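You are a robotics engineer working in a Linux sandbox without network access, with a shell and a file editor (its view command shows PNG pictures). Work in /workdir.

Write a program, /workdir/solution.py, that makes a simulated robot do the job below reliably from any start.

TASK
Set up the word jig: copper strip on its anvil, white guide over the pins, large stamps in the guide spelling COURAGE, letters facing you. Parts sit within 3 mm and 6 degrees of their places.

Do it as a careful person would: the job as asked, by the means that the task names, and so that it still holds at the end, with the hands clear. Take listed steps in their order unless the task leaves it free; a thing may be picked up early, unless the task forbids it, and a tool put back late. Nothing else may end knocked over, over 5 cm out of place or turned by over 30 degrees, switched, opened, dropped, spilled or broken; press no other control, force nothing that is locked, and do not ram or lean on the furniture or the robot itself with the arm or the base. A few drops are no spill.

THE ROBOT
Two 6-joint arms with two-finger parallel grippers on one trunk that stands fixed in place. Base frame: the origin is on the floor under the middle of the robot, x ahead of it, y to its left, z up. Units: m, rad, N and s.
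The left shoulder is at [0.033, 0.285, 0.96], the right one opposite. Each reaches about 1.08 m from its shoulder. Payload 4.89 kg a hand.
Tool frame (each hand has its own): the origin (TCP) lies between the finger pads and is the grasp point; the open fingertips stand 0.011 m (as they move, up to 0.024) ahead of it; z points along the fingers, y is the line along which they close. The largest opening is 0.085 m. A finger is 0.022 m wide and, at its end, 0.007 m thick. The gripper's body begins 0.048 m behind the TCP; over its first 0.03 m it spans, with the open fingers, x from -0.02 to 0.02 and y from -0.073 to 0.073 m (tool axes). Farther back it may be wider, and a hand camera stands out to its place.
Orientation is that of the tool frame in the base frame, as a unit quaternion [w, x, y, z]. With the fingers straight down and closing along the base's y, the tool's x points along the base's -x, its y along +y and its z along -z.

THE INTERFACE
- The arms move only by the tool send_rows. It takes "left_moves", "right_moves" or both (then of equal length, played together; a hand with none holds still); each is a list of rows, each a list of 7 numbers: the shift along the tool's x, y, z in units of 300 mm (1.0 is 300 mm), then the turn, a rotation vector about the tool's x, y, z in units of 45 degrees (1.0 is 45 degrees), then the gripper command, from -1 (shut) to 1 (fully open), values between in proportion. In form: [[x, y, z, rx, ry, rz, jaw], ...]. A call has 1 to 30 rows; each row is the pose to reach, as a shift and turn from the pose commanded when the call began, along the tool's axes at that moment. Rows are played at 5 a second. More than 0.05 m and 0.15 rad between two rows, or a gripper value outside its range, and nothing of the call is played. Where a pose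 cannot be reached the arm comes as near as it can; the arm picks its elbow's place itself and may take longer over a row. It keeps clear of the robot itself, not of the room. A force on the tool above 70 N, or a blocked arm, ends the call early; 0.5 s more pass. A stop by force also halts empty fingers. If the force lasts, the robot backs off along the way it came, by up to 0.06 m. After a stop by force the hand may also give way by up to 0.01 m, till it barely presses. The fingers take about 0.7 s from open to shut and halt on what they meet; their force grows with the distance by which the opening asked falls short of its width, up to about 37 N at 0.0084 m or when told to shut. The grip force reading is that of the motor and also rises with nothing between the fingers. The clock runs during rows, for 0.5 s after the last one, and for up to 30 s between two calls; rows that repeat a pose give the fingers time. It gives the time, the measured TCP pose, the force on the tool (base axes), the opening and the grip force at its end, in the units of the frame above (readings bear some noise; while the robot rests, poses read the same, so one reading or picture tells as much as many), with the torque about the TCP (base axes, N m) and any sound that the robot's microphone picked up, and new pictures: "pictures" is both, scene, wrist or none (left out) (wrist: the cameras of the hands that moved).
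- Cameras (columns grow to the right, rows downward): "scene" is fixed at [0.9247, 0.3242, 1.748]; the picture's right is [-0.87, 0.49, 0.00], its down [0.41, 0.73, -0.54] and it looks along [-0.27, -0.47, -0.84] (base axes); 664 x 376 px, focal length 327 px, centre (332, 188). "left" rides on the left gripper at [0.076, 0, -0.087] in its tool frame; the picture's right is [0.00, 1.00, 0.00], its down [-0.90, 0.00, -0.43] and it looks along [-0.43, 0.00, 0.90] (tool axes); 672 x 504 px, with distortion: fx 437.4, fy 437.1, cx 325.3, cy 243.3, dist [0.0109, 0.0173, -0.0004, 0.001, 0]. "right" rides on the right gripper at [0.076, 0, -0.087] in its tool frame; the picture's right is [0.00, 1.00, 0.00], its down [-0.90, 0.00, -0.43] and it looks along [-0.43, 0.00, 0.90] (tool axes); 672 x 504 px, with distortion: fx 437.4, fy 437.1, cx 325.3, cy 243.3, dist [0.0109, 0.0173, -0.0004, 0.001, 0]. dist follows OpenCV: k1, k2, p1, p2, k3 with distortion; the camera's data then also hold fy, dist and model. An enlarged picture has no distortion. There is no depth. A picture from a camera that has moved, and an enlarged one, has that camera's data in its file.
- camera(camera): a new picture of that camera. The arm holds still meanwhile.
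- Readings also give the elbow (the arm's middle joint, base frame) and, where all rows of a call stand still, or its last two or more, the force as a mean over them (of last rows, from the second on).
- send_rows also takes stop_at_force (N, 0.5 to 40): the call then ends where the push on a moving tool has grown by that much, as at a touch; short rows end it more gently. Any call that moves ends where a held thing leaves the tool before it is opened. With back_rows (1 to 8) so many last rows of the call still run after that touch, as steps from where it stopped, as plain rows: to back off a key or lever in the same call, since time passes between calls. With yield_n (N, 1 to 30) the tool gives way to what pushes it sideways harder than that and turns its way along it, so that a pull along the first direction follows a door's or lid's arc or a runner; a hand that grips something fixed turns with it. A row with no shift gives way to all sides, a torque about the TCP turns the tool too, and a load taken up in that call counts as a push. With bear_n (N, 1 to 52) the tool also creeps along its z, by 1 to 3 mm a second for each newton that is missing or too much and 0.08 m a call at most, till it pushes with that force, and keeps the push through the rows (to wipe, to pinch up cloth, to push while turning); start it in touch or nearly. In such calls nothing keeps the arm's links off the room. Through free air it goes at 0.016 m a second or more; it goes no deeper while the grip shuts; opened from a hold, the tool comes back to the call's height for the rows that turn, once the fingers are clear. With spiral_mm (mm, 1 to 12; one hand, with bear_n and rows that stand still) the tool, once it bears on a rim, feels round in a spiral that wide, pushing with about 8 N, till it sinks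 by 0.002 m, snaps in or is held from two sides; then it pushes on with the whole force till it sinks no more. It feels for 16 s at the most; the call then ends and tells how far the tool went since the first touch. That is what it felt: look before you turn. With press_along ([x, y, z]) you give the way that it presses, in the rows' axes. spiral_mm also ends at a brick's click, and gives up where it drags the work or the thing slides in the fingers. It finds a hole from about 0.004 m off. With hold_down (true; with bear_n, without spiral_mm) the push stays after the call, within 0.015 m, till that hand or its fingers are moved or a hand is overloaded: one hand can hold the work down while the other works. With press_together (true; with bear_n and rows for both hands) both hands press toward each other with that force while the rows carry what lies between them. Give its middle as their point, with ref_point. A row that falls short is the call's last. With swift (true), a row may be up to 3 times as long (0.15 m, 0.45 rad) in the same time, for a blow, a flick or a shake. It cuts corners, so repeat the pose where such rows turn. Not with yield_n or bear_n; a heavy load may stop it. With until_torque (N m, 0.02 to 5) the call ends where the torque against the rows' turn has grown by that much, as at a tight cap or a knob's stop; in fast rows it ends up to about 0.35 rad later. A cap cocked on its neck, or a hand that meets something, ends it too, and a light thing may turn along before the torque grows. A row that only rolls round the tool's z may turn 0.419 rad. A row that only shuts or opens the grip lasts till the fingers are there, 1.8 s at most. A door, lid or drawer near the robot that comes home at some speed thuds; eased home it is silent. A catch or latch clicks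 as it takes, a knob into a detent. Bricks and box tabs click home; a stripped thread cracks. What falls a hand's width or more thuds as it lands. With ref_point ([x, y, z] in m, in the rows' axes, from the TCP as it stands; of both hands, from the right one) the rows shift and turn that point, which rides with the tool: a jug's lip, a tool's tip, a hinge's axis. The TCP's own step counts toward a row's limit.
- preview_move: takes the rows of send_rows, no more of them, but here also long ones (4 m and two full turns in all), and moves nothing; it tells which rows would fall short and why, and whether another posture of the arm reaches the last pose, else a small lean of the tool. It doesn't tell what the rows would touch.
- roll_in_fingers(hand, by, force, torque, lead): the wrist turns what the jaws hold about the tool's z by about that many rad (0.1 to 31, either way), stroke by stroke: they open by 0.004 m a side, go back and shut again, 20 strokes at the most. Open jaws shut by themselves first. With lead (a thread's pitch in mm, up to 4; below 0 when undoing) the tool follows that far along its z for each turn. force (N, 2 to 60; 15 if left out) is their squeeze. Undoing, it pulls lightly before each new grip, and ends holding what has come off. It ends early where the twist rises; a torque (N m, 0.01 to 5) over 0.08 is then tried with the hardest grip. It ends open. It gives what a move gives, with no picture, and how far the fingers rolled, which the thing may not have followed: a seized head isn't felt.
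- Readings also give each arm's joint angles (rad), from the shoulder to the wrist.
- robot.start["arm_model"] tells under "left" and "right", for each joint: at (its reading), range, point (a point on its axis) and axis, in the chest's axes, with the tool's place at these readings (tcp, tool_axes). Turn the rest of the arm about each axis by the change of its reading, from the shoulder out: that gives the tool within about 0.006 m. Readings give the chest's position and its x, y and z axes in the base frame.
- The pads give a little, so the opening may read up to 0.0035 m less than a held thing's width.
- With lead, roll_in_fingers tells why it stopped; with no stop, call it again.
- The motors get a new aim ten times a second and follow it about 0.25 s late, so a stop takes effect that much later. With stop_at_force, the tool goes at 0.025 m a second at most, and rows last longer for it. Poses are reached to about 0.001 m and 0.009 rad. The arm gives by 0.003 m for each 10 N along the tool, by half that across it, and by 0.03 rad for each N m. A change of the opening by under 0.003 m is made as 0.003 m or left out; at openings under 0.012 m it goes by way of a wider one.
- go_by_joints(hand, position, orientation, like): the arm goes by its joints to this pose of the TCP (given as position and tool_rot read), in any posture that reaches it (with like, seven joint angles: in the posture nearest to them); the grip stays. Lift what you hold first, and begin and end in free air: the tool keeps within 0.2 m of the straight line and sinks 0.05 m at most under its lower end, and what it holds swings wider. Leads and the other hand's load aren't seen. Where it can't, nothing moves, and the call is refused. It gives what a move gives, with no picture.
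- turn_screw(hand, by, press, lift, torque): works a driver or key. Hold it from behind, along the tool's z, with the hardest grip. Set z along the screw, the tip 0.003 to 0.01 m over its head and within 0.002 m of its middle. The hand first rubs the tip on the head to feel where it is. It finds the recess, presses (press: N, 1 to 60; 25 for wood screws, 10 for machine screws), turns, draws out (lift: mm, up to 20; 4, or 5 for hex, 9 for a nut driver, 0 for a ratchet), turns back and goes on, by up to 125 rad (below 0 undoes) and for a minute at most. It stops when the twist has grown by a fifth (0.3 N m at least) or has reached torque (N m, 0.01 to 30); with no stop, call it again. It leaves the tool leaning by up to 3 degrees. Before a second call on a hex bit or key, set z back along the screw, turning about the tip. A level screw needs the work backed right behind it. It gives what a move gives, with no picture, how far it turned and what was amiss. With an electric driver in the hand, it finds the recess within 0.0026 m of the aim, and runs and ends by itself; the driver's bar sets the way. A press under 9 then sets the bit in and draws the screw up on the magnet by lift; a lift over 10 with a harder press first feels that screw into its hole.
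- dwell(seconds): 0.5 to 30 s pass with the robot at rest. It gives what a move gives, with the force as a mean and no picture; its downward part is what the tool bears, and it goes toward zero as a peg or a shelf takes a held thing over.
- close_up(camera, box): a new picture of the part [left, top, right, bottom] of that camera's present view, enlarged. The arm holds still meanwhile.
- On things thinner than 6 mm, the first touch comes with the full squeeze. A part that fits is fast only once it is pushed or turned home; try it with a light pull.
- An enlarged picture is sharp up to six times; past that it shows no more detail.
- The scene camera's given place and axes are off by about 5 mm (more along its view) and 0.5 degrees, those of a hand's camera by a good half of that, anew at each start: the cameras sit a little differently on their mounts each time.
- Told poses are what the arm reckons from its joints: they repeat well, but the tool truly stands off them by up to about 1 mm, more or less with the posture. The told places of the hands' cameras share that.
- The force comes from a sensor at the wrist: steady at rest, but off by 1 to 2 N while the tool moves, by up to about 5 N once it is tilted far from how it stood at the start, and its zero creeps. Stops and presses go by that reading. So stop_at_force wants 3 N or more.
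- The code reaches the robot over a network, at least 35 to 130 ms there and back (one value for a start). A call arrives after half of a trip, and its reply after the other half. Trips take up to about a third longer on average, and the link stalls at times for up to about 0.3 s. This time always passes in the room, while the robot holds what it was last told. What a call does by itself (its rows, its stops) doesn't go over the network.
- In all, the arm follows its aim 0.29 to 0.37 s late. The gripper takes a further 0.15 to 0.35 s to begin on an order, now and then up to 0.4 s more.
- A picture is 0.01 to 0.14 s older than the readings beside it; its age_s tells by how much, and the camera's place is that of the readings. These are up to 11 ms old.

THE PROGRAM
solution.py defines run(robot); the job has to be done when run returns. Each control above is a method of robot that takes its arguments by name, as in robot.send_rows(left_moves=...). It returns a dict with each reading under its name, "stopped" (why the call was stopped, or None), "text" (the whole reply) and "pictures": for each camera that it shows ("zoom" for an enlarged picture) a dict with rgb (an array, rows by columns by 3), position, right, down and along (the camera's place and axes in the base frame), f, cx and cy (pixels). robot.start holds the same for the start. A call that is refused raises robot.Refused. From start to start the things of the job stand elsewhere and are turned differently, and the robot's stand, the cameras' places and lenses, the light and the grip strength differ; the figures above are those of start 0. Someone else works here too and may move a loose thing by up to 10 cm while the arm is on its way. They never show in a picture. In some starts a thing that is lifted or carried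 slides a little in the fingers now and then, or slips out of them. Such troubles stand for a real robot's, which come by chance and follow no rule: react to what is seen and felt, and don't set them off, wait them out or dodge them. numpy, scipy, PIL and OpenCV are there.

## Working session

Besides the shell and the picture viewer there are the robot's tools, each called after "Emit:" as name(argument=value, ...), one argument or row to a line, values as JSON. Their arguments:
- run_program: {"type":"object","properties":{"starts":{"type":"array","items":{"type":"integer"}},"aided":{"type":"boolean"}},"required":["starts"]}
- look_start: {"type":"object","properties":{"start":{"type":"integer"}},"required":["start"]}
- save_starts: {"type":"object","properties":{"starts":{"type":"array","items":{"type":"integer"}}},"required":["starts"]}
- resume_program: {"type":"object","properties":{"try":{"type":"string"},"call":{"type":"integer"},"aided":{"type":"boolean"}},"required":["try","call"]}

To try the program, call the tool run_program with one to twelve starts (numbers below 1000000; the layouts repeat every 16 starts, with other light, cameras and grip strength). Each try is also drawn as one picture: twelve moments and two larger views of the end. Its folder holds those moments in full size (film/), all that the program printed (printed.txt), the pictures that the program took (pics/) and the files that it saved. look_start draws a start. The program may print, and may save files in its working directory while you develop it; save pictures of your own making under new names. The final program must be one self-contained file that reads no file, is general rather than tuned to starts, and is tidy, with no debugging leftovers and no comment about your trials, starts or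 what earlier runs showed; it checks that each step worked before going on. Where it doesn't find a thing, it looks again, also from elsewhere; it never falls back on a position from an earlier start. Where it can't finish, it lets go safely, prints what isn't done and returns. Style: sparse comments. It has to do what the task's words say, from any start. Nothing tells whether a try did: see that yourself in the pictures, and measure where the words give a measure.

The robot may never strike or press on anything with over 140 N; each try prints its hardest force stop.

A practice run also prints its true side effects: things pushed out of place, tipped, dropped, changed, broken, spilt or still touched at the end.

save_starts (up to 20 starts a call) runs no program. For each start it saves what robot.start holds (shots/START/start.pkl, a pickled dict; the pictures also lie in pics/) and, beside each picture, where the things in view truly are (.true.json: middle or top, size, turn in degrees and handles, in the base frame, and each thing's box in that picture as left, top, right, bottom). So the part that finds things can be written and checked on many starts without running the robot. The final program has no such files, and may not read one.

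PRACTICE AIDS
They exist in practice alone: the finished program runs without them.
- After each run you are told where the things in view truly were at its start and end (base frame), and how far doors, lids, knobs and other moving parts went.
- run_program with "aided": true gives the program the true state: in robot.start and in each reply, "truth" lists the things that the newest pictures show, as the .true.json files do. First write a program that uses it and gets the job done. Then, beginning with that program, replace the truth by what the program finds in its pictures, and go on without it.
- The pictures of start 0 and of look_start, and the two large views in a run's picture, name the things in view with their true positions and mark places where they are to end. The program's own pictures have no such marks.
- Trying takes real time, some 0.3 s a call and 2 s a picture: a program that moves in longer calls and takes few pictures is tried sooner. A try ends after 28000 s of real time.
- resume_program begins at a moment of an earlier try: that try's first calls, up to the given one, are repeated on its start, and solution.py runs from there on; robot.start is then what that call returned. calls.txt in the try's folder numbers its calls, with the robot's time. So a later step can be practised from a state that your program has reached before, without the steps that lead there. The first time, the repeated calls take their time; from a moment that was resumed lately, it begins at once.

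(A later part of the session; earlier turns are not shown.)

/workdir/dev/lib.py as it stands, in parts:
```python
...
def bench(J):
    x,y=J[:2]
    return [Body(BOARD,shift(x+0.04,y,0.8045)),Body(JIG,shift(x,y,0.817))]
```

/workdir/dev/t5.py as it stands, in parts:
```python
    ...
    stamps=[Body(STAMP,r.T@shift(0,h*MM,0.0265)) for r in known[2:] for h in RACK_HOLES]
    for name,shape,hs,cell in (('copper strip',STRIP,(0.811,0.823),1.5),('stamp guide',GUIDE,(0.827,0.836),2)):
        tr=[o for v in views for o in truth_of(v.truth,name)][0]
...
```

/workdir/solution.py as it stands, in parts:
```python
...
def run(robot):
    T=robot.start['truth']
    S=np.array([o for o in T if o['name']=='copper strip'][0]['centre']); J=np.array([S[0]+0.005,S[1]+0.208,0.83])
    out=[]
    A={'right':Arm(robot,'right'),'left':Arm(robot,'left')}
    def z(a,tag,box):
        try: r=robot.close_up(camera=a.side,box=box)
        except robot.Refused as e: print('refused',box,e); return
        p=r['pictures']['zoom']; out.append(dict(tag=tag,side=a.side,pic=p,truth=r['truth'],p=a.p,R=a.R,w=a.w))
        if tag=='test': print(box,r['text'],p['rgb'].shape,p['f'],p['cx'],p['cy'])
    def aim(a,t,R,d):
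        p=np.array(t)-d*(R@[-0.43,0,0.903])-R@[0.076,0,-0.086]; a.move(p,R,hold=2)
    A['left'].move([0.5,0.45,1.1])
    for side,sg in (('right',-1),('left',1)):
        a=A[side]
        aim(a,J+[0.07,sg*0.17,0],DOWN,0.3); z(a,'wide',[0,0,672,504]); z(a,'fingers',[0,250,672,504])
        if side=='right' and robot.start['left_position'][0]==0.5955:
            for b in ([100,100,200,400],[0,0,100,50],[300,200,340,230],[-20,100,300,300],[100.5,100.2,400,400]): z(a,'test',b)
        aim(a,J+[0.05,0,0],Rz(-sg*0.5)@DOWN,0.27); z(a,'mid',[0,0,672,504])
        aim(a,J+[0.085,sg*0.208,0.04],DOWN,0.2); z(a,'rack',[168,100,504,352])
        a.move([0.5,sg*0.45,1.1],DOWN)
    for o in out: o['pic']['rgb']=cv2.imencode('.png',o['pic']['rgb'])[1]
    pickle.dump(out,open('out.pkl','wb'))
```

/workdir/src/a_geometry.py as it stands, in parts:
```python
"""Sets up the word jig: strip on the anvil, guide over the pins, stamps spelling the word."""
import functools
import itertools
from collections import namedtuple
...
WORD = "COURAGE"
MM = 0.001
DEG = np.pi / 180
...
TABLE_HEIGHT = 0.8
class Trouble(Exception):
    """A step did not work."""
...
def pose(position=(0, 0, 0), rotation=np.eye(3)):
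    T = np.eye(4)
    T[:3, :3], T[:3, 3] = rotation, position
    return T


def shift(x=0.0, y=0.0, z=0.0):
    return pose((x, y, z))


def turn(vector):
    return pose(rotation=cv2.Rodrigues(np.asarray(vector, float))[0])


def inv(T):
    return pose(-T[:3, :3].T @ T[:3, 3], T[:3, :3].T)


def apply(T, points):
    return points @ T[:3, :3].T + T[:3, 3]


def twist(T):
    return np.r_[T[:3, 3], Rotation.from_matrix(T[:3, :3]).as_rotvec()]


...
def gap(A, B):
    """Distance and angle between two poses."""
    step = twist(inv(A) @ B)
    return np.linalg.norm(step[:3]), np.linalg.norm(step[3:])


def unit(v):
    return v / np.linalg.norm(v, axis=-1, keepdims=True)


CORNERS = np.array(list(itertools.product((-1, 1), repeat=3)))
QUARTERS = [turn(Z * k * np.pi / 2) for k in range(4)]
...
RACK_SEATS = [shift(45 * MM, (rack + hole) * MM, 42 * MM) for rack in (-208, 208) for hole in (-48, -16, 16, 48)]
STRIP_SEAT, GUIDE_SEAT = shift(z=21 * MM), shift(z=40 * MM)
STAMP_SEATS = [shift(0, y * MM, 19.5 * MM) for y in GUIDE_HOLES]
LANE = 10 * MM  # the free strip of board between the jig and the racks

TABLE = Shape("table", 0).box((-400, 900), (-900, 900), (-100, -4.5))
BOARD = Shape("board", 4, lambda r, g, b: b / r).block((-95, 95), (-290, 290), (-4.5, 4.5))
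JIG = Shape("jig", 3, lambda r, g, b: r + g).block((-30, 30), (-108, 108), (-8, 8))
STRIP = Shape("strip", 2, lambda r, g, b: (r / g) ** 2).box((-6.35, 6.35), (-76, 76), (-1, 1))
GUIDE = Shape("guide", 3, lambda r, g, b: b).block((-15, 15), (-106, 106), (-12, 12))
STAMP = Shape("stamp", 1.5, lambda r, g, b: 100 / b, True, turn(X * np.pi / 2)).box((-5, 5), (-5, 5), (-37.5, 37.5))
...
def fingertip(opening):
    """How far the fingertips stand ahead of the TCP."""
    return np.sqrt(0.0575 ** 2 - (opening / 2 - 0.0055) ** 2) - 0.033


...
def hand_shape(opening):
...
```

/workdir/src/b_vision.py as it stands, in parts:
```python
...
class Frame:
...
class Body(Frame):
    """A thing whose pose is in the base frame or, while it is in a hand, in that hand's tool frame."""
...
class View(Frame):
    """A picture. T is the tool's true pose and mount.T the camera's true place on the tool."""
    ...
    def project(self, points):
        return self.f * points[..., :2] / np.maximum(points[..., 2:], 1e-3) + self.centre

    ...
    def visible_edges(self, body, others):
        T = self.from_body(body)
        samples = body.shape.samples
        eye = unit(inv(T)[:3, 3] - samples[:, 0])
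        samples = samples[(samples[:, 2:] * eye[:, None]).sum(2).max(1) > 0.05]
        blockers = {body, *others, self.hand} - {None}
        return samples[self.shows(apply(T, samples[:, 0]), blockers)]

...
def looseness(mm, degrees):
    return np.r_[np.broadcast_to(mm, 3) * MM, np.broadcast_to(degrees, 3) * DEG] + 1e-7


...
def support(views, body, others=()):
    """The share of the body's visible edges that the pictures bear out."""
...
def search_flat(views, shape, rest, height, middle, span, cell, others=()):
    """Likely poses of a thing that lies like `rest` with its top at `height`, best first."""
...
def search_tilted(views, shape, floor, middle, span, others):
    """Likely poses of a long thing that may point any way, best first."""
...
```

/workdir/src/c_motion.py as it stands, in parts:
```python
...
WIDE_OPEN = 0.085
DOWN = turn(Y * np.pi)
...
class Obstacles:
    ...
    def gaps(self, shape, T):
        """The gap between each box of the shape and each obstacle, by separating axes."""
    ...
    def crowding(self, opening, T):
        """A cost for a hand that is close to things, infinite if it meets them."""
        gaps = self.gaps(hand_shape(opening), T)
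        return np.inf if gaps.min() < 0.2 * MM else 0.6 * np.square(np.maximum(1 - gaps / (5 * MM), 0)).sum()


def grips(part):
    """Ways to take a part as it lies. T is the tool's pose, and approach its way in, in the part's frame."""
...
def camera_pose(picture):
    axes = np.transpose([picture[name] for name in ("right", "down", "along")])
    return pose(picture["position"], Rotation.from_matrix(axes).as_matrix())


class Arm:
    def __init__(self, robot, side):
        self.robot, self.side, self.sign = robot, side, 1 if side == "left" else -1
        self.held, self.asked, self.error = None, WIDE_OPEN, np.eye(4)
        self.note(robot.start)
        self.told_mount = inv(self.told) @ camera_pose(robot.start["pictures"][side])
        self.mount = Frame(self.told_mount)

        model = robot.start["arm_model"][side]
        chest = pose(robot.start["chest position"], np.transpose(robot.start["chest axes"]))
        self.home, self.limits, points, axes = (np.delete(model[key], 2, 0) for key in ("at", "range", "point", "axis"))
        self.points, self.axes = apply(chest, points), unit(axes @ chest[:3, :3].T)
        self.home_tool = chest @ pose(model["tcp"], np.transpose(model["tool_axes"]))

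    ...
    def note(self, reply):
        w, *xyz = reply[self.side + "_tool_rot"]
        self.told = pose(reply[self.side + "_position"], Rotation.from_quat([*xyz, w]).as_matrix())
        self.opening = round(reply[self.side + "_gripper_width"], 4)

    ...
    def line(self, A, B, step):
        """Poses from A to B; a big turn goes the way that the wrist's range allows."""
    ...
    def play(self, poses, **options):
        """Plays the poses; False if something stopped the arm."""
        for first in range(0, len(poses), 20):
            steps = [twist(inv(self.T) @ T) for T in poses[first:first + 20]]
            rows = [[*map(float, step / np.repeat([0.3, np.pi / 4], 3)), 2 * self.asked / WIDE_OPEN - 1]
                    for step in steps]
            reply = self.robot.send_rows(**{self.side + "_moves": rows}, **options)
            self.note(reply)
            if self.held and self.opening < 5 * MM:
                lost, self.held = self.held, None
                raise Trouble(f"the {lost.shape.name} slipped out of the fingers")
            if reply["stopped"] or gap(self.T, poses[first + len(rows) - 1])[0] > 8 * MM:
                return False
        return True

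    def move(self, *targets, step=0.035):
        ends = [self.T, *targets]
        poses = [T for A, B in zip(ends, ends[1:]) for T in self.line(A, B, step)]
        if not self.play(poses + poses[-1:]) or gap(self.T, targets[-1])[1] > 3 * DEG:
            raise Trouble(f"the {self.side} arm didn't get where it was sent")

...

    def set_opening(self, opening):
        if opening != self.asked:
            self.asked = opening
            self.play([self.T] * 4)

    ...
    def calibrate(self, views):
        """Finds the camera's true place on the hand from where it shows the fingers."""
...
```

```bash
cd /workdir && python - <<'E'
s=open('src/c_motion.py').read()
a=s.index("    def move(self, *targets"); b=s.index("    def set_opening")
s=s[:a]+'''    def is_at(self, target, distance=0.5 * MM):
        away, angle = gap(self.T, target)
        return away < distance and angle < 10 * distance

    def move(self, target, step=0.035):
        if self.is_at(target):
            return
        if not self.play(self.line(self.T, target, step) + [target]) or not self.is_at(target, 5 * MM):
            raise Trouble(f"the {self.side} arm didn't get where it was sent")

    def feel(self, target, force):
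        """Goes slowly toward the target; False if something pushed back before it got there."""
        return self.is_at(target) or self.play(self.line(self.T, target, 4 * MM) + [target], stop_at_force=force)

'''+s[b:]
open('src/c_motion.py','w').write(s)
s=open('src/a_geometry.py').read()
s=s.replace("LANE = 10 * MM  # the free strip of board between the jig and the racks\n","")
open('src/a_geometry.py','w').write(s)
E
cat > src/d_job.py <<'E'


# ---------------------------------------------------------------- the job

LANE = 50 * MM  # parts travel this far beside the jig's centre line
SINKS = {STRIP: 3 * MM, GUIDE: 18 * MM, STAMP: 13 * MM}  # this near to its seat, a part is guided home
OTHER_LIES = {
    STRIP: [shift(y=y * MM) @ turn(Y * roll * DEG) for y in (0, -8, 8) for roll in (0, -35, 35)],
    GUIDE: [shift(y=y * MM) @ turn(Y * roll * DEG) for y in (0, -18, 18) for roll in (0, -25, 25, -90, 90)],
    STAMP: [turn(X * end * DEG) @ turn(Z * roll * DEG) for end in (0, 180) for roll in (0, 30, 60)],
}


def corners(shape, T):
    return apply(T, CORNERS * shape.half)


def offset(part, seat):
    """How far the part's worst corner is from where the seat has it."""
    turns = QUARTERS[:1] if part.shape is STAMP else QUARTERS[::2]
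    return min(np.linalg.norm(corners(part.shape, part.T) - corners(part.shape, seat @ Q), axis=1).max() for Q in turns)


class Job:
    def __init__(self, robot):
        self.robot = robot
        self.arms = [Arm(robot, side) for side in ("right", "left")]
        self.table = Body(TABLE, shift(0.75, 0, TABLE_HEIGHT + BOARD.half[2]))
        self.board, self.jig = Body(BOARD), Body(JIG)
        self.fixed, self.parts = [], []
        self.setbacks = 0
        self.chance = np.random.default_rng(0)

    # ------------------------------------------------------------ what is known

    def known(self, without=None):
        return [body for body in self.fixed + self.parts if body is not without and not body.in_hand]

    def obstacles(self, without=None):
        return Obstacles([self.table, *self.known(without)])

    def part(self, shape, letter=None):
        return next((part for part in self.parts if part.shape is shape and part.letter == letter), None)

    def seat(self, shape):
        return self.jig.T @ (STRIP_SEAT if shape is STRIP else GUIDE_SEAT)

    def seated(self, shape):
        return self.part(shape) is not None and offset(self.part(shape), self.seat(shape)) < 2.7 * MM

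    def word_seats(self):
        guide = self.seat(GUIDE)
        guide[:2, 3] = self.part(GUIDE).T[:2, 3]
        return [guide @ seat for seat in STAMP_SEATS]

    def rack_seats(self):
        return [self.board.T @ seat for seat in RACK_SEATS]

    def stamp_in(self, seat):
        return next((part for part in self.known() if part.shape is STAMP and gap(part.T, seat)[0] < 7 * MM
                     and part.T[2, 2] > 0.98), None)

    def fallen_stamps(self):
        seats = self.rack_seats() + (self.word_seats() if self.seated(GUIDE) else [])
        standing = [self.stamp_in(seat) for seat in seats]
        return [part for part in self.parts if part.shape is STAMP and part not in standing]

    def lacks(self, shape):
        if shape is not STAMP:
            return self.part(shape) is None
        unread = [stamp for stamp in self.fallen_stamps() if stamp.letter is None]
        return sum(self.part(STAMP, letter) is None for letter in WORD) > len(unread)

    def undone(self):
        left = [f"the {shape.name}" for shape in (STRIP, GUIDE) if not self.seated(shape)]
        for index, letter in enumerate(WORD):
            stamp = self.part(STAMP, letter)
            if not (stamp and self.seated(GUIDE) and offset(stamp, self.word_seats()[index]) < 3 * MM):
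                left.append(letter)
        return left

    # ------------------------------------------------------------ getting about

    def route(self, arm, start, target, margin, lowest=0.0):
        """Both ends of a move, raised just enough for the way between them to be clear."""
        obstacles = self.obstacles()
        moving = [Body(hand_shape(max(arm.opening, arm.asked)))] + ([arm.held] if arm.held else [])
        for level in np.arange(max(min(start[2, 3], target[2, 3]), lowest), 1.3, 4 * MM):
            ends = [shift(z=max(level - T[2, 3], 0)) @ T for T in (start, target)]
            way = itertools.chain(ends, arm.line(*ends, 8 * MM))
            if all(obstacles.gaps(body.shape, T @ body.T).min() > margin for T in way for body in moving):
                return ends
        raise Trouble("there is no clear way")

    def travel(self, arm, target, opening):
        """Moves an empty hand, over everything, with the other arm out of the way."""
        for other in self.arms:
            if other is not arm and not other.is_at(other.parking, 0.01):
                self.park(other)
        self.fly(arm, target, opening)

    def park(self, arm):
        self.fly(arm, arm.parking, WIDE_OPEN)

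    def fly(self, arm, target, opening):
        lowest = self.table.T[2, 3] + 0.13 if gap(arm.T, target)[0] > 0.03 else 0
        arm.move(shift(z=max(lowest - arm.T[2, 3], 0)) @ arm.T, 0.015)
        arm.asked = opening
        start, end = self.route(arm, arm.T, target, 15 * MM, lowest)
        arm.move(start)
        arm.move(end)
        arm.move(target, 0.015)
        if abs(arm.opening - opening) > 3 * MM:
            arm.play([arm.T] * 4)

    def carry(self, arm, goal):
        """Brings the held part to a clear height above that pose."""
        start, end = self.route(arm, arm.T, goal @ inv(arm.held.T), 7 * MM)
        if not arm.feel(start, 25):
            raise Trouble(f"the {arm.held.shape.name} doesn't come free")
        arm.move(end, 0.02)

    # ------------------------------------------------------------ looking

    def look(self, arm, zoom_on=None):
        """A picture whose pose is corrected by the fixed things in it."""
        view = arm.view()
        if self.fixed:
            marks = self.fixed + ([self.part(GUIDE)] if self.seated(GUIDE) else [])
            fit([view], marks, {view: looseness(0.8, 0.1)}, self.parts, 1.5 * MM)
            arm.error = inv(view.told) @ view.T
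        if zoom_on is None:
            return view
        pixels = view.project(apply(inv(view.T @ view.mount.T), zoom_on))
        middle, half = (pixels.min(0) + pixels.max(0)) / 2, np.ptp(pixels, axis=0) / 2 + 20
        half = np.clip(max(half / (4, 3)), 20, 84) * np.array([4, 3])
        middle = np.clip(middle, half, (672, 504) - half)
        close = arm.view([*middle - half, *middle + half])
        close.T = view.T
        return close

    def arm_for(self, point):
        return self.arms[int(point[1] > 0.02)]

    def look_at(self, arm, point, yaw, distance, tilt=0, zoom_on=None):
        outward = unit((point - arm.points[0]) * (1, 1, 0))
        aimed = turn(Z * yaw * DEG) @ turn(-Y * tilt * DEG) @ DOWN
        for lean, extra in itertools.product((0, 12, 24, 36), (0, 0.05)):
            T = (shift(*point) @ turn(np.cross(outward, Z) * lean * DEG) @ aimed
                 @ shift(*-apply(arm.mount.T, Z * (distance + extra))))
            if np.isfinite(arm.strain(T)) and self.obstacles().gaps(hand_shape(WIDE_OPEN), T).min() > 0.02:
                self.travel(arm, T, WIDE_OPEN)
                return [self.look(arm, zoom_on)]
        return []

    def look_over(self, arm, point, yaws=(0, 85)):
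        return [view for yaw in yaws for view in self.look_at(arm, point, -arm.sign * yaw, 0.33)]

    def find_bench(self):
        """Finds the board and the jig and calibrates the hands' cameras; returns the pictures."""
        for arm in self.arms:
            self.park(arm)
        picture = self.robot.camera(camera="scene")["pictures"]["scene"]
        views = [View(picture, camera_pose(picture), Frame())]
        for yaws in ((0, 85), (-25, 55), (30, 110)):
            top = self.table.T[2, 3] + BOARD.half[2]
            rough = search_flat(views, BOARD, np.eye(4), top, (0.75, 0), (0.3, 0.45), 4 * MM)[0][1]
            views = []
            for arm in self.arms:
                own = self.look_over(arm, apply(rough, np.array([-0.01, 0.13 * arm.sign, 0])), yaws)
                arm.calibrate(own)
                views += own
            if self.fit_bench(views, rough):
                self.table.T = shift(*self.board.T[:3, 3])
                self.fixed = [self.board, self.jig]
                return views
        raise Trouble("the jig can't be found")

    def fit_bench(self, views, rough):
        board, jig = self.board, self.jig
        T = search_flat(views, BOARD, np.eye(4), rough[2, 3] + BOARD.half[2], rough[:2, 3], (0.1, 0.1), 4 * MM)[0][1]
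        guesses = [T @ Q @ shift(z=z * MM) for Q in QUARTERS[::2] for z in (-8, 0, 8)]
        best_fit(views, board, guesses, looseness(5, (0, 0, 2)), [], 4 * MM)
        rise = BOARD.half[2] + JIG.half[2]
        top = board.T[2, 3] + rise + JIG.half[2]
        T = search_flat(views, JIG, np.eye(4), top, board.T[:2, 3], (0.1, 0.2), 2 * MM)[0][1]
        best_fit(views, jig, [T], looseness((3, 3, 0), (0, 0, 2)), [board])
        free = {board: looseness(2, (0, 0, 1)), jig: looseness((2, 2, 0), (0, 0, 1))}
        free |= {view: looseness(0.6, 0.1) for view in views} | {arm.mount: looseness(0.5, 0.2) for arm in self.arms}
        for _ in range(2):
            fit(views, [board, jig], free, priors={view: view.told for view in views})
            jig.T[2, 3] = board.T[2, 3] + rise
        return support(views, board, [jig]) > 0.45 and support(views, jig, [board]) > 0.4

    def confirm(self, views, part):
        """Refits a part; if the pictures show that it is gone, it is forgotten."""
        others = self.known(part)
        if sum(len(view.visible_edges(part, others)) for view in views) < 50:
            return True
        before, old = part.T, support(views, part, others)
        steps = (0, -18, 18, -36, 36) if part.shape is GUIDE else (0, -3, 3)
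        score = best_fit(views, part, [before @ shift(y=y * MM) for y in steps], looseness(1.5, 2), others, 2 * MM)
        if score < old + 0.03:
            part.T = before
        if score < 0.42:
            self.parts.remove(part)
        elif part.shape is STAMP:
            read_stamp(views, part, others)
        return part in self.parts

    def inspect(self, seats):
        """Reads which stamps stand in a row of holes."""
        points = np.concatenate([corners(STAMP, seat) for seat in seats])
        middle = points.mean(0) + Z * 0.02
        views = [view for yaw in (-35, 35)
                 for view in self.look_at(self.arm_for(middle), middle, yaw, 0.22, 18, points)]
        if not views:
            return
        before = [self.stamp_in(seat) for seat in seats]
        stamps = [stamp or Body(STAMP, seat) for stamp, seat in zip(before, seats)]
        self.parts = [part for part in self.parts if part not in before]
        others = self.known() + [stamp for stamp in before if stamp]
        for stamp in stamps:
            score = best_fit(views, stamp, [stamp.T], looseness((1, 1, 1), 2), others, 1.5 * MM)
            stamp.letter = None
            read_stamp(views, stamp, others)
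            if score > (0.35 if stamp.letter else 0.55):
                self.parts.append(stamp)

    def find(self, shape, views, middle, span):
        """Searches the pictures for a loose part and takes a closer look at what they offer."""
        others, floor = self.known(), self.table.T[2, 3] - BOARD.half[2]
        offers = search_tilted(views, shape, floor, middle, span, others)
        for base in (8 * MM, 19 * MM) if shape is not STAMP else ():
            top = floor + base + 2 * shape.half[2]
            offers += search_flat(views, shape, np.eye(4), top, middle, span, 2 * MM, others)[:2]
        ranked = []
        for score, T in offers:
            part = Body(shape)
            score = min(score, 0.8) * best_fit(views, part, [T @ L for L in OTHER_LIES[shape]],
                                               looseness(5, 10), others, 4 * MM)
            if self.obstacles().gaps(shape, part.T).min() > -5 * MM:
                ranked.append((score, part))
        for score, part in sorted(ranked, key=lambda offer: -offer[0])[:2]:
            if score < 0.12:
                break
            point, arm = part.T[:3, 3], self.arm_for(part.T[:3, 3])
            self.parts.append(part)
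            close = [view for yaw in (-25, 75) for view in
                     self.look_at(arm, point, -arm.sign * yaw, 0.24, zoom_on=corners(shape, part.T))]
            self.parts.pop()
            score = best_fit(close, part, [part.T @ L for L in OTHER_LIES[shape]], looseness(3, 8), others)
            if score > 0.5 and self.obstacles().gaps(shape, part.T).min() > -3 * MM:
                self.parts.append(part)
                return True
        return False

    def take_stock(self, views, middle, span):
        """Brings what is known about the parts in this area up to date."""
        for part in [part for part in self.parts if part.shape is not STAMP] + self.fallen_stamps():
            self.confirm(views, part)
        for shape in (GUIDE, STRIP):
            if self.lacks(shape):
                self.find(shape, views, middle, span)
        rows = [self.rack_seats()[:4], self.rack_seats()[4:]] + ([self.word_seats()] if self.seated(GUIDE) else [])
        for seats in rows:
            if any((np.abs(seat[:2, 3] - middle) < span).all() for seat in seats):
                self.inspect(seats)
        while self.lacks(STAMP) and self.find(STAMP, views, middle, span):
            pass

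    def look_round(self, point):
        """Looks about this point and, while a part is missing, over the whole bench."""
        point = np.array([*point[:2], self.board.T[2, 3]])
        self.take_stock(self.look_over(self.arm_for(point), point, (-30, 35, 100)), point[:2], (0.13, 0.13))
        for ahead, yaws in ((0.0, (-20, 45, 100)), (0.08, (0, 70, 130))):
            if any(map(self.lacks, (STRIP, GUIDE, STAMP))):
                views = [view for arm in self.arms for view in
                         self.look_over(arm, apply(self.board.T, np.array([ahead, 0.16 * arm.sign, 0])), yaws)]
                self.take_stock(views, self.board.T[:2, 3], (0.22, 0.36))

    # ------------------------------------------------------------ handling

    def plan(self, part, goals):
        """The arm, grip and goal, of (cost, pose) pairs, that suit best; None if nothing does."""
        around, including = self.obstacles(part), self.obstacles()
        strains, best, choice = {}, np.inf, None

        def strain(arm, T):
            key = arm.side, np.rint(T[:3] * (20, 20, 20, 25)).astype(int).tobytes()
            if key not in strains:
                strains[key] = arm.strain(T) + self.setbacks * self.chance.random() / 2
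            return strains[key]

        for grip in sorted(grips(part), key=lambda grip: grip.cost):
            T = part.T @ grip.T
            ways = [(grip.cost + cost + strain(arm, T) + strain(arm, goal @ grip.T), arm, goal)
                    for arm in self.arms if grip.cost + strain(arm, T) < best for cost, goal in goals]
            ways = sorted((way for way in ways if way[0] < best), key=lambda way: way[0])
            if not ways:
                continue
            taking = (including.crowding(grip.opening, T) + around.crowding(grip.width, T)
                      + including.crowding(grip.opening, part.T @ shift(*grip.approach / 2) @ grip.T))
            for cost, arm, goal in ways:
                if cost + taking < best:
                    cost += taking + sum(around.crowding(grip.width + room, goal @ grip.T) for room in (0, 9 * MM))
                    if cost < best:
                        best, choice = cost, (arm, grip, goal)
        return choice

    def pick(self, arm, part, grip):
        """False if a last look shows the part in a place that wants a new plan."""
        name, before = part.shape.name, part.T
        self.travel(arm, part.T @ shift(*grip.approach) @ grip.T, grip.opening)
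        if not self.confirm([self.look(arm)], part):
            raise Trouble(f"the {name} is no longer where it was")
        distance, angle = gap(before, part.T)
        if distance > 3 * MM or angle > 5 * DEG:
            return False
        arm.move(part.T @ shift(*grip.approach) @ grip.T)
        arm.feel(part.T @ shift(*-unit(grip.approach) * 2 * MM * grip.touch) @ grip.T, 4 if grip.touch else 8)
        if not arm.is_at(part.T @ grip.T, 3 * MM):
            raise Trouble(f"something is in the way of the fingers at the {name}")
        slack = (inv(arm.T) @ part.T @ grip.T)[:3, 3]
        arm.set_opening(0)
        if not -3.6 * MM < arm.opening - grip.width < 2 * MM:
            raise Trouble(f"the fingers didn't close on the {name}")
        part.T, part.in_hand, arm.held = shift(slack[0], 0, slack[2]) @ inv(grip.T), True, part
        return True

    def refit_held(self, arm):
        """Measures how the part sits in the fingers, where it may have slid or turned."""
        part, view = arm.held, self.look(arm)
        clamped = np.abs(part.T[1, :3]).round()
        pad = shift(z=fingertip(arm.opening) - 6 * MM)
        guesses = [shift(x * MM, 0, z * MM) @ pad @ turn(Y * angle * DEG) @ inv(pad) @ part.T
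                   for x, z in ((0, 0), (0, 6), (0, -6), (7, 0), (-7, 0)) for angle in (0, -8, 8, -18, 18)]
        if part.shape is GUIDE:
            guesses += [part.T @ shift(y=y * MM) for y in (-18, 18)]
        before = part.T
        loose = looseness(3 - 2.6 * clamped, 0.5 + 3.5 * clamped)
        if best_fit([view], part, guesses, loose, self.known(), 2 * MM, before) < 0.35:
            part.T = before
        return view

    def place(self, arm, goal):
        part = arm.held
        here = arm.T @ part.T
        across = self.jig.T[:3, 0]
        lane = self.jig.T[:3, 3] @ across + np.copysign(LANE, (here - self.jig.T)[:3, 3] @ across + 0.03)

        def in_lane(T):
            return shift(*across * (lane - T[:3, 3] @ across)) @ T

        if gap(in_lane(here), in_lane(goal))[0] > 0.07:
            self.carry(arm, in_lane(here))
        for nudge in np.array([0, 0, 2.5, -2.5, 5, -5]) * MM:
            tool = goal @ inv(part.T)
            self.carry(arm, in_lane(self.route(arm, tool, tool, 7 * MM)[0] @ part.T))
            view = self.refit_held(arm)
            if part.shape is GUIDE and gap(goal, self.seat(GUIDE))[0] < MM:
                if not (self.confirm([view], self.part(STRIP)) and self.seated(STRIP)):
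                    raise Trouble("the strip has left the anvil")
            if not self.can_place(arm, goal):
                raise Trouble(f"the {part.shape.name} has slid too far in the fingers")
            target = shift(*nudge * unit(np.cross(tool[:3, 1], Z))) @ goal
            self.carry(arm, target)
            arm.feel(shift(z=-3 * MM) @ target @ inv(part.T), 8)
            if (arm.T @ part.T - goal)[2, 3] < SINKS[part.shape]:
                self.let_go(arm)
                part.T = goal
                return
        raise Trouble(f"the {part.shape.name} doesn't go into its place")

    def can_place(self, arm, goal):
        tool = shift(z=SINKS[arm.held.shape] / 2) @ goal @ inv(arm.held.T)
        return np.isfinite(arm.strain(tool) + self.obstacles().crowding(arm.opening + 3 * MM, tool))

    def let_go(self, arm):
        part, arm.held = arm.held, None
        if part:
            part.T, part.in_hand = arm.T @ part.T, False
        if arm.asked == 0:
            arm.set_opening(max(arm.opening, 5 * MM) + 9 * MM)
        arm.feel(shift(z=0.032) @ arm.T, 20)

    def transfer(self, part, goals):
        """Moves a part to one of the goals and looks at it there; False if there is no way to."""
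        choice = self.plan(part, goals)
        if choice is None:
            return False
        arm, grip, goal = choice
        if self.pick(arm, part, grip):
            self.place(arm, goal)
            if not self.confirm([self.look(arm)], part):
                raise Trouble(f"the {part.shape.name} isn't where it was put")
        return True

    def free_holes(self, near):
        seats = [seat for seat in self.rack_seats() if not self.stamp_in(seat)]
        return sorted(seats, key=lambda seat: gap(seat, near)[0])

    def free_spots(self, shape, near):
        """Poses in which a part may lie flat on the board with room around it, nearest first."""
        height = BOARD.half[2] + np.abs(shape.lying[2, :3]) @ shape.half
        spots = [self.board.T @ shift(x * MM, y * MM, height) @ turn(Z * yaw * DEG) @ shape.lying
                 for x in (-45, 10, 55) for y in range(-200, 201, 50) for yaw in range(0, 360, 45)]
        obstacles = Obstacles([body for body in self.known() if gap(body.T, near)[0] > 0])
        roomy = [T for T in spots if obstacles.gaps(shape, T)[1:].min() > 14 * MM
                 and (np.abs(corners(shape, inv(self.board.T) @ T)[:, :2]) < BOARD.half[:2]).all()]
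        return sorted(roomy, key=lambda T: gap(T, near)[0])

    def put_in_rack(self, stamp):
        """Stands a stamp in a free hole, by way of a better place on the board if it must."""
        upright = [seat @ Q for seat in self.free_holes(stamp.T)[:3] for Q in QUARTERS]
        goals = [(gap(T, stamp.T)[0] + (0.5 * gap(T, self.jig.T)[1] if stamp.letter else 0), T) for T in upright]
        if stamp not in self.fallen_stamps():
            goals = [(cost, T) for cost, T in goals if gap(T, stamp.T)[1] > 1 or gap(T, self.jig.T)[1] < 1]
        if not self.transfer(stamp, goals):
            here, handy = stamp.T, []
            for stamp.T in self.free_spots(STAMP, here)[:60]:
                if len(handy) < 3 and stamp.T[0, 2] < 0.1 and self.plan(stamp, goals[:4]):
                    handy.append(stamp.T)
            stamp.T = here
            if not self.transfer(stamp, [(0, T @ Q) for T in handy for Q in QUARTERS]):
                raise Trouble("there is no way to take a stamp")
        for seats in (self.rack_seats()[:4], self.rack_seats()[4:]):
            if stamp in map(self.stamp_in, seats):
                self.inspect(seats)

    def put_on_jig(self, shape):
        if not self.transfer(self.part(shape), [(0, self.seat(shape) @ Q) for Q in QUARTERS[::2]]):
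            raise Trouble(f"there is no way to take the {shape.name}")

    def guide_is_in_the_way(self):
        guide, strip = self.part(GUIDE), self.part(STRIP)
        places = [self.seat(STRIP)] + ([strip.T] if strip else [])
        return guide and any(Obstacles([guide]).gaps(STRIP, shift(z=z) @ T).min() < 3 * MM
                             for T in places for z in (0, 0.02, 0.04))

    def step(self):
        if not self.seated(STRIP) and self.guide_is_in_the_way():
            guide = self.part(GUIDE)
            if not self.transfer(guide, [(0, T) for T in self.free_spots(GUIDE, guide.T)[:4]]):
                raise Trouble("the guide can't be moved off the strip")
            return
        for shape in (STRIP, GUIDE):
            if self.lacks(shape):
                raise Trouble(f"the {shape.name} isn't in sight")
            if not self.seated(shape):
                return self.put_on_jig(shape)
        letter = self.undone()[0]
        stamp, seat = self.part(STAMP, letter), self.word_seats()[WORD.index(letter)]
        strays = self.fallen_stamps() + [other for other in [self.stamp_in(seat)] if other not in (None, stamp)]
        if strays:
            self.put_in_rack(strays[0])
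        elif stamp is None:
            raise Trouble(f"the stamp {letter} isn't in sight")
        elif not self.transfer(stamp, [(0, seat)]):
            self.put_in_rack(stamp)

    def empty_hands(self):
        """Sets down what a hand still holds, opens the fingers and draws back."""
        for arm in self.arms:
            if arm.held:
                here = arm.T @ arm.held.T
                holes = [seat @ Q for seat in self.free_holes(here) for Q in QUARTERS] if arm.held.shape is STAMP else []
                goals = sorted(holes, key=lambda T: round(gap(T, here)[1])) + self.free_spots(arm.held.shape, here)
                goal = next((T for T in goals if self.can_place(arm, T)), None)
                with contextlib.suppress(Trouble):
                    if goal is not None:
                        self.place(arm, goal)
            with contextlib.suppress(Trouble):
                if arm.held:
                    arm.feel(shift(z=self.table.T[2, 3] - arm.T[2, 3]) @ arm.T, 5)
            if arm.asked == 0:
                self.let_go(arm)
        self.parts = [part for part in self.parts if not part.in_hand]

    def work(self):
        self.take_stock(self.find_bench(), self.board.T[:2, 3], (0.22, 0.36))
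        site = None
        for _ in range(45):
            try:
                if site is not None:
                    self.look_round(site)
                site, left = None, len(self.undone())
                self.step()
                if len(self.undone()) < left:
                    self.setbacks = 0
                if not self.undone():
                    self.inspect(self.word_seats())
                    if not self.undone():
                        return
            except Trouble as trouble:
                print(f"Setback: {trouble}.")
                self.setbacks += 1
                site = min((arm.T[:3, 3] for arm in self.arms), key=lambda p: np.linalg.norm(p - self.jig.T[:3, 3]))
                self.empty_hands()
                if self.setbacks > 7:
                    return


def run(robot):
    job = Job(robot)
    try:
        job.work()
    except (Trouble, robot.Refused) as trouble:
        print(f"Stopped: {trouble}.")
        job.empty_hands()
    for arm in job.arms:
        with contextlib.suppress(Trouble):
            job.park(arm)
    left = job.undone()
    print(f"Not in place: {', '.join(left)}." if left else f"The jig is set up for {WORD}.")
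E
python - <<'E'
s=open('/workdir/src/a_geometry.py').read().replace("import functools\n","import contextlib\nimport functools\n")
open('/workdir/src/a_geometry.py','w').write(s)
s=open('/workdir/src/c_motion.py').read()
s=s.replace("        self.note(robot.start)\n","        self.parking = shift(0.45, 0.5 * self.sign, 1.1) @ DOWN\n        self.note(robot.start)\n")
open('/workdir/src/c_motion.py','w').write(s)
E
cat > dev/harness.py <<'E'


# ======== DEV HARNESS
import pickle, time as _time, traceback
INJECT = __INJECT__
_S = dict(truth=[], time=0.0, pics=0, dumps=[], job=None, lifts=0, calls=0)
_LOG = open('log.txt', 'w')
np.set_printoptions(suppress=True, linewidth=200, precision=1, legacy='1.25')
def log(*a): print(f"[{_S['time']:.0f} c{_S['calls']} p{_S['pics']}]", *a, file=_LOG, flush=True)
_NAMES = {'strip': ('copper strip',), 'guide': ('stamp guide',), 'stamp': ('large letter stamp', 'spare letter stamp'), 'jig': ('word jig',)}
def _err(shape, T):
    c = [o for o in _S['truth'] if o['name'] in _NAMES.get(shape.name, ())]
    d = twist(T); mine = f"{(d[:3]/MM).round(0)} r{(d[3:]/DEG).round(0)}"
    if not c: return mine
    o = min(c, key=lambda o: np.linalg.norm(T[:3, 3] - o['centre']))
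    return f"{mine} err{((T[:3,3]-o['centre'])/MM).round(1)} true yaw {o['yaw']} tilt {o['tilt']}"
class _Robot:
    def __init__(s, r): s._r = r; s.start = r.start; s.Refused = r.Refused
    def __getattr__(s, n):
        f = getattr(s._r, n)
        def g(**k):
            r = f(**k); _S['calls'] += 1
            _S['time'] = r.get('time', _S['time'])
            if r.get('pictures'):
                _S['pics'] += 1
                if 'truth' in r: _S['truth'] = r['truth']
            if r.get('stopped') and 'as was asked' not in r['stopped']: log('STOPPED', r['stopped'])
            if n == 'send_rows' and ('short' in r['text'] or 'reach' in r['text']): log('TEXT', r['text'][:300])
            return r
        return g
def _snap(b): return dict(shape=b.shape.name, T=b.T.copy(), in_hand=b.in_hand, letter=b.letter)
def _vsnap(v): return dict(pic=getattr(v, 'pic', None), T=v.T.copy(), told=v.told, mount=v.mount.T.copy(), opening=getattr(v, 'opening', None), f=v.f, centre=v.centre)
def _dump(tag, views, body, **k):
    j = _S['job']; _S['dumps'].append(dict(tag=tag, views=[_vsnap(v) for v in views], body=body, known=[_snap(b) for b in j.fixed + j.parts], truth=_S['truth'], calls=_S['calls'], **k))
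def _wrap(cls, name):
    def deco(f):
        old = getattr(cls, name); setattr(cls, name, lambda *a, **k: f(old, *a, **k))
    return deco
@_wrap(Arm, 'view')
def _(old, arm, *a):
    v = old(arm, *a); v.pic = _S['pics']; v.opening = arm.opening; return v
@_wrap(Job, 'find_bench')
def _(old, j):
    _S['job'] = j; v = old(j)
    log('bench', _err(JIG, j.jig.T @ shift(z=0.0255)), 'support', round(support(v, j.board, [j.jig]), 2), round(support(v, j.jig, [j.board]), 2), [(twist(inv(a.told_mount) @ a.mount.T) / np.repeat([MM, DEG], 3)) for a in j.arms]); return v
@_wrap(Job, 'confirm')
def _(old, j, views, part):
    b = _snap(part); n = sum(len(v.visible_edges(part, j.known(part))) for v in views); s0 = support(views, part, j.known(part)); r = old(j, views, part)
    _dump('confirm', views, b, after=_snap(part))
    log(' confirm', part.shape.name, part.letter or '', r, f"n{n} s{s0:.2f}>{support(views, part, j.known(part)):.2f}", 'moved', (twist(inv(b['T']) @ part.T) / np.repeat([MM, DEG], 3)), _err(part.shape, part.T), 'viewerr', twist(inv(views[0].told) @ views[0].T)[:3] / MM); return r
@_wrap(Job, 'inspect')
def _(old, j, seats):
    _S['reads'] = []; old(j, seats)
    log('inspect', ' '.join(_S['reads']), '=>', [(s.letter, round(twist(inv(t) @ s.T)[5] / DEG), round(offset(s, t) / MM, 1)) if s else None for s, t in ((j.stamp_in(t), t) for t in seats)])
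_read = read_stamp
def read_stamp(views, stamp, others):
    b = _snap(stamp); r = _read(views, stamp, others); _dump('read', views, b, after=_snap(stamp), score=r)
    _S.setdefault('reads', []).append(f"{stamp.letter}:{r or 0:.2f}/s{support(views, stamp, others):.2f}"); return r
@_wrap(Job, 'find')
def _(old, j, shape, views, middle, span):
    _dump('find', views, None, shape=shape.name, middle=middle, span=span); t = _time.time(); r = old(j, shape, views, middle, span)
    log('find', shape.name, r, _err(shape, j.parts[-1].T) if r else '', f"{_time.time()-t:.0f}s"); return r
_best = best_fit
def best_fit(views, body, guesses, loose, others, spread=3 * MM, prior=None):
    r = _best(views, body, guesses, loose, others, spread, prior); _S['score'] = r
    if spread == 3 * MM and body.shape.name in ('stamp', 'strip', 'guide'):
        _dump('close', views, dict(_snap(body), T=guesses[0]), after=_snap(body), score=r); log('  close', body.shape.name, round(r, 2), _err(body.shape, body.T))
    return r
@_wrap(Job, 'plan')
def _(old, j, part, goals):
    t = _time.time(); r = old(j, part, goals)
    if r:
        arm, g, goal = r; T = part.T @ g.T
        log('plan', part.shape.name, part.letter or '', arm.side, f"cost {g.cost:.1f} open {g.opening/MM:.0f} depth {np.linalg.norm(g.approach)/MM-12:.0f} z", (T[:3, 2] * 100).round(), 'cam', (T[:3, 0] * 100).round(), 'tip', (inv(part.T) @ T @ shift(z=fingertip(g.width)))[:3, 3] / MM, 'goal', (goal[:3, 3] / MM).round(), f"{_time.time()-t:.1f}s")
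    else: log('plan', part.shape.name, 'none', f"{_time.time()-t:.1f}s")
    return r
@_wrap(Job, 'refit_held')
def _(old, j, arm):
    b = _snap(arm.held); v = old(j, arm); _dump('held', [v], b, after=_snap(arm.held), tool=arm.T)
    log(' held', arm.held.shape.name, f"s{_S['score']:.2f} w{arm.opening/MM:.1f} moved", twist(inv(b['T']) @ arm.held.T) / np.repeat([MM, DEG], 3), _err(arm.held.shape, arm.T @ arm.held.T), 'viewerr', twist(arm.error)[:3] / MM); return v
@_wrap(Arm, 'feel')
def _(old, arm, target, force):
    r = old(arm, target, force)
    if not r: log('  felt', force, 'short by', (arm.T - target)[:3, 3] / MM)
    return r
@_wrap(Job, 'pick')
def _(old, j, arm, part, grip):
    r = old(j, arm, part, grip)
    if r:
        _S['lifts'] += 1; _S['dist'] = 0
        _S['drop_at'] = INJECT(_S['seed'], _S['lifts'], part) if INJECT else None
    return r
@_wrap(Arm, 'play')
def _(old, arm, poses, **k):
    if arm.held and _S.get('drop_at') is not None:
        last = arm.T
        for i, T in enumerate(poses):
            _S['dist'] += gap(last, T)[0]; last = T
            if _S['dist'] > _S['drop_at']:
                _S['drop_at'] = None; log('INJECTED DROP', arm.held.shape.name)
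                if i: old(arm, poses[:i], **k)
                held, arm.held = arm.held, None
                arm.asked = arm.opening + 0.006; old(arm, poses[i:i + 1] + [poses[min(i + 1, len(poses) - 1)]] * 3); arm.asked = 0; old(arm, [arm.T] * 4); arm.held = held
                return old(arm, poses[i + 1:] or [arm.T], **k)
    return old(arm, poses, **k)
_run = run
def run(robot):
    _S['truth'] = robot.start.get('truth', []); _S['seed'] = int(robot.start['pictures']['left']['rgb'].astype(np.int64).sum() % 100000); t = _time.time()
    import builtins
    globals()['print'] = lambda *a, **k: (builtins.print(*a, **k), k or builtins.print(f"[{_S['time']:.0f} c{_S['calls']}] >>>", *a, file=_LOG, flush=True))
    try: _run(_Robot(robot))
    except Exception: print(traceback.format_exc()[-900:])
    finally:
        log('end', f"{_time.time()-t:.0f}s real, cpu {_time.process_time():.0f}"); pickle.dump(_S['dumps'], open('dumps.pkl', 'wb'))
E
cat > dev/build.sh <<'E'
#!/bin/bash
# build.sh [final | inject-expression]
cd /workdir; cat src/[a-d]_*.py > solution.py
if [ "$1" != final ]; then python - "$1" <<'P'
import sys
open('solution.py','a').write(open('dev/harness.py').read().replace('__INJECT__',sys.argv[1] or 'None'))
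P
fi
python -m py_compile solution.py && wc -l solution.py
E
chmod +x dev/build.sh; dev/build.sh
```

```text
1315 solution.py
```

Emit:
run_program(
  starts=[1],
  aided=true,
)

```text
start 1: the program ran to its end; ended at 447 s after 244 calls; force stops 0; side effects: none; picture: runs/008_start1/film.png
truly, at the start (base frame, m): copper strip middle [0.79, -0.158, 0.822], turned -90.0 degrees; stamp guide middle [0.895, 0.05, 0.821], turned -90.0 degrees; large letter stamp middle [0.88, 0.274, 0.846], turned -90.0 degrees; large letter stamp middle [0.88, -0.142, 0.846], turned -90.0 degrees; large letter stamp middle [0.88, -0.206, 0.846], turned -90.0 degrees; large letter stamp middle [0.88, -0.174, 0.846], turned -90.0 degrees; large letter stamp middle [0.88, 0.306, 0.846], turned -90.0 degrees; large letter stamp middle [0.88, 0.21, 0.846], turned -90.0 degrees; large letter stamp middle [0.88, 0.242, 0.846], turned -90.0 degrees; spare letter stamp middle [0.88, -0.11, 0.846], turned -90.0 degrees; word jig middle [0.795, 0.05, 0.842], turned -90.0 degrees; brass key tag middle [0.995, 0.45, 0.801], turned -85.0 degrees; finished cuff bracelet middle [1.002, 0.35, 0.803], turned -10.0 degrees; blue work board middle [0.835, 0.05, 0.815], turned -90.0 degrees
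truly, at the end (base frame, m): stamp guide middle [0.795, 0.05, 0.857], turned -90.0 degrees; large letter stamp middle [0.795, 0.104, 0.876], turned -90.0 degrees; large letter stamp middle [0.796, 0.086, 0.876], turned -90.0 degrees; large letter stamp middle [0.795, 0.068, 0.876], turned -90.0 degrees; large letter stamp middle [0.796, 0.05, 0.876], turned -90.0 degrees; large letter stamp middle [0.796, 0.033, 0.876], turned -90.0 degrees; large letter stamp middle [0.795, 0.015, 0.876], turned -90.0 degrees; large letter stamp middle [0.795, -0.003, 0.876], turned -90.0 degrees
truly, parts that move: silverware drawer slides from 0 (shut) to 330 (open) mm: 0 at the start, 0 to 0 on the way, 0 at the end; silver blank length turns from 0 (shut) to 75 (open) degrees: 0 at the start, 0 to 0 on the way, 0 at the end; tool drawer slides from 0 (shut) to 330 (open) mm: 0 at the start, 0 to 0 on the way, 0 at the end; silver blank length turns from 0 (shut) to 75 (open) degrees: 0 at the start, 0 to 0 on the way, 0 at the end; silver blank length turns from 0 (shut) to 75 (open) degrees: 0 at the start, 0 to 0 on the way, 0 at the end; silver blank length turns from 0 (shut) to 75 (open) degrees: 0 at the start, 0 to 0 on the way, 0 at the end
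The jig is set up for COURAGE.
```

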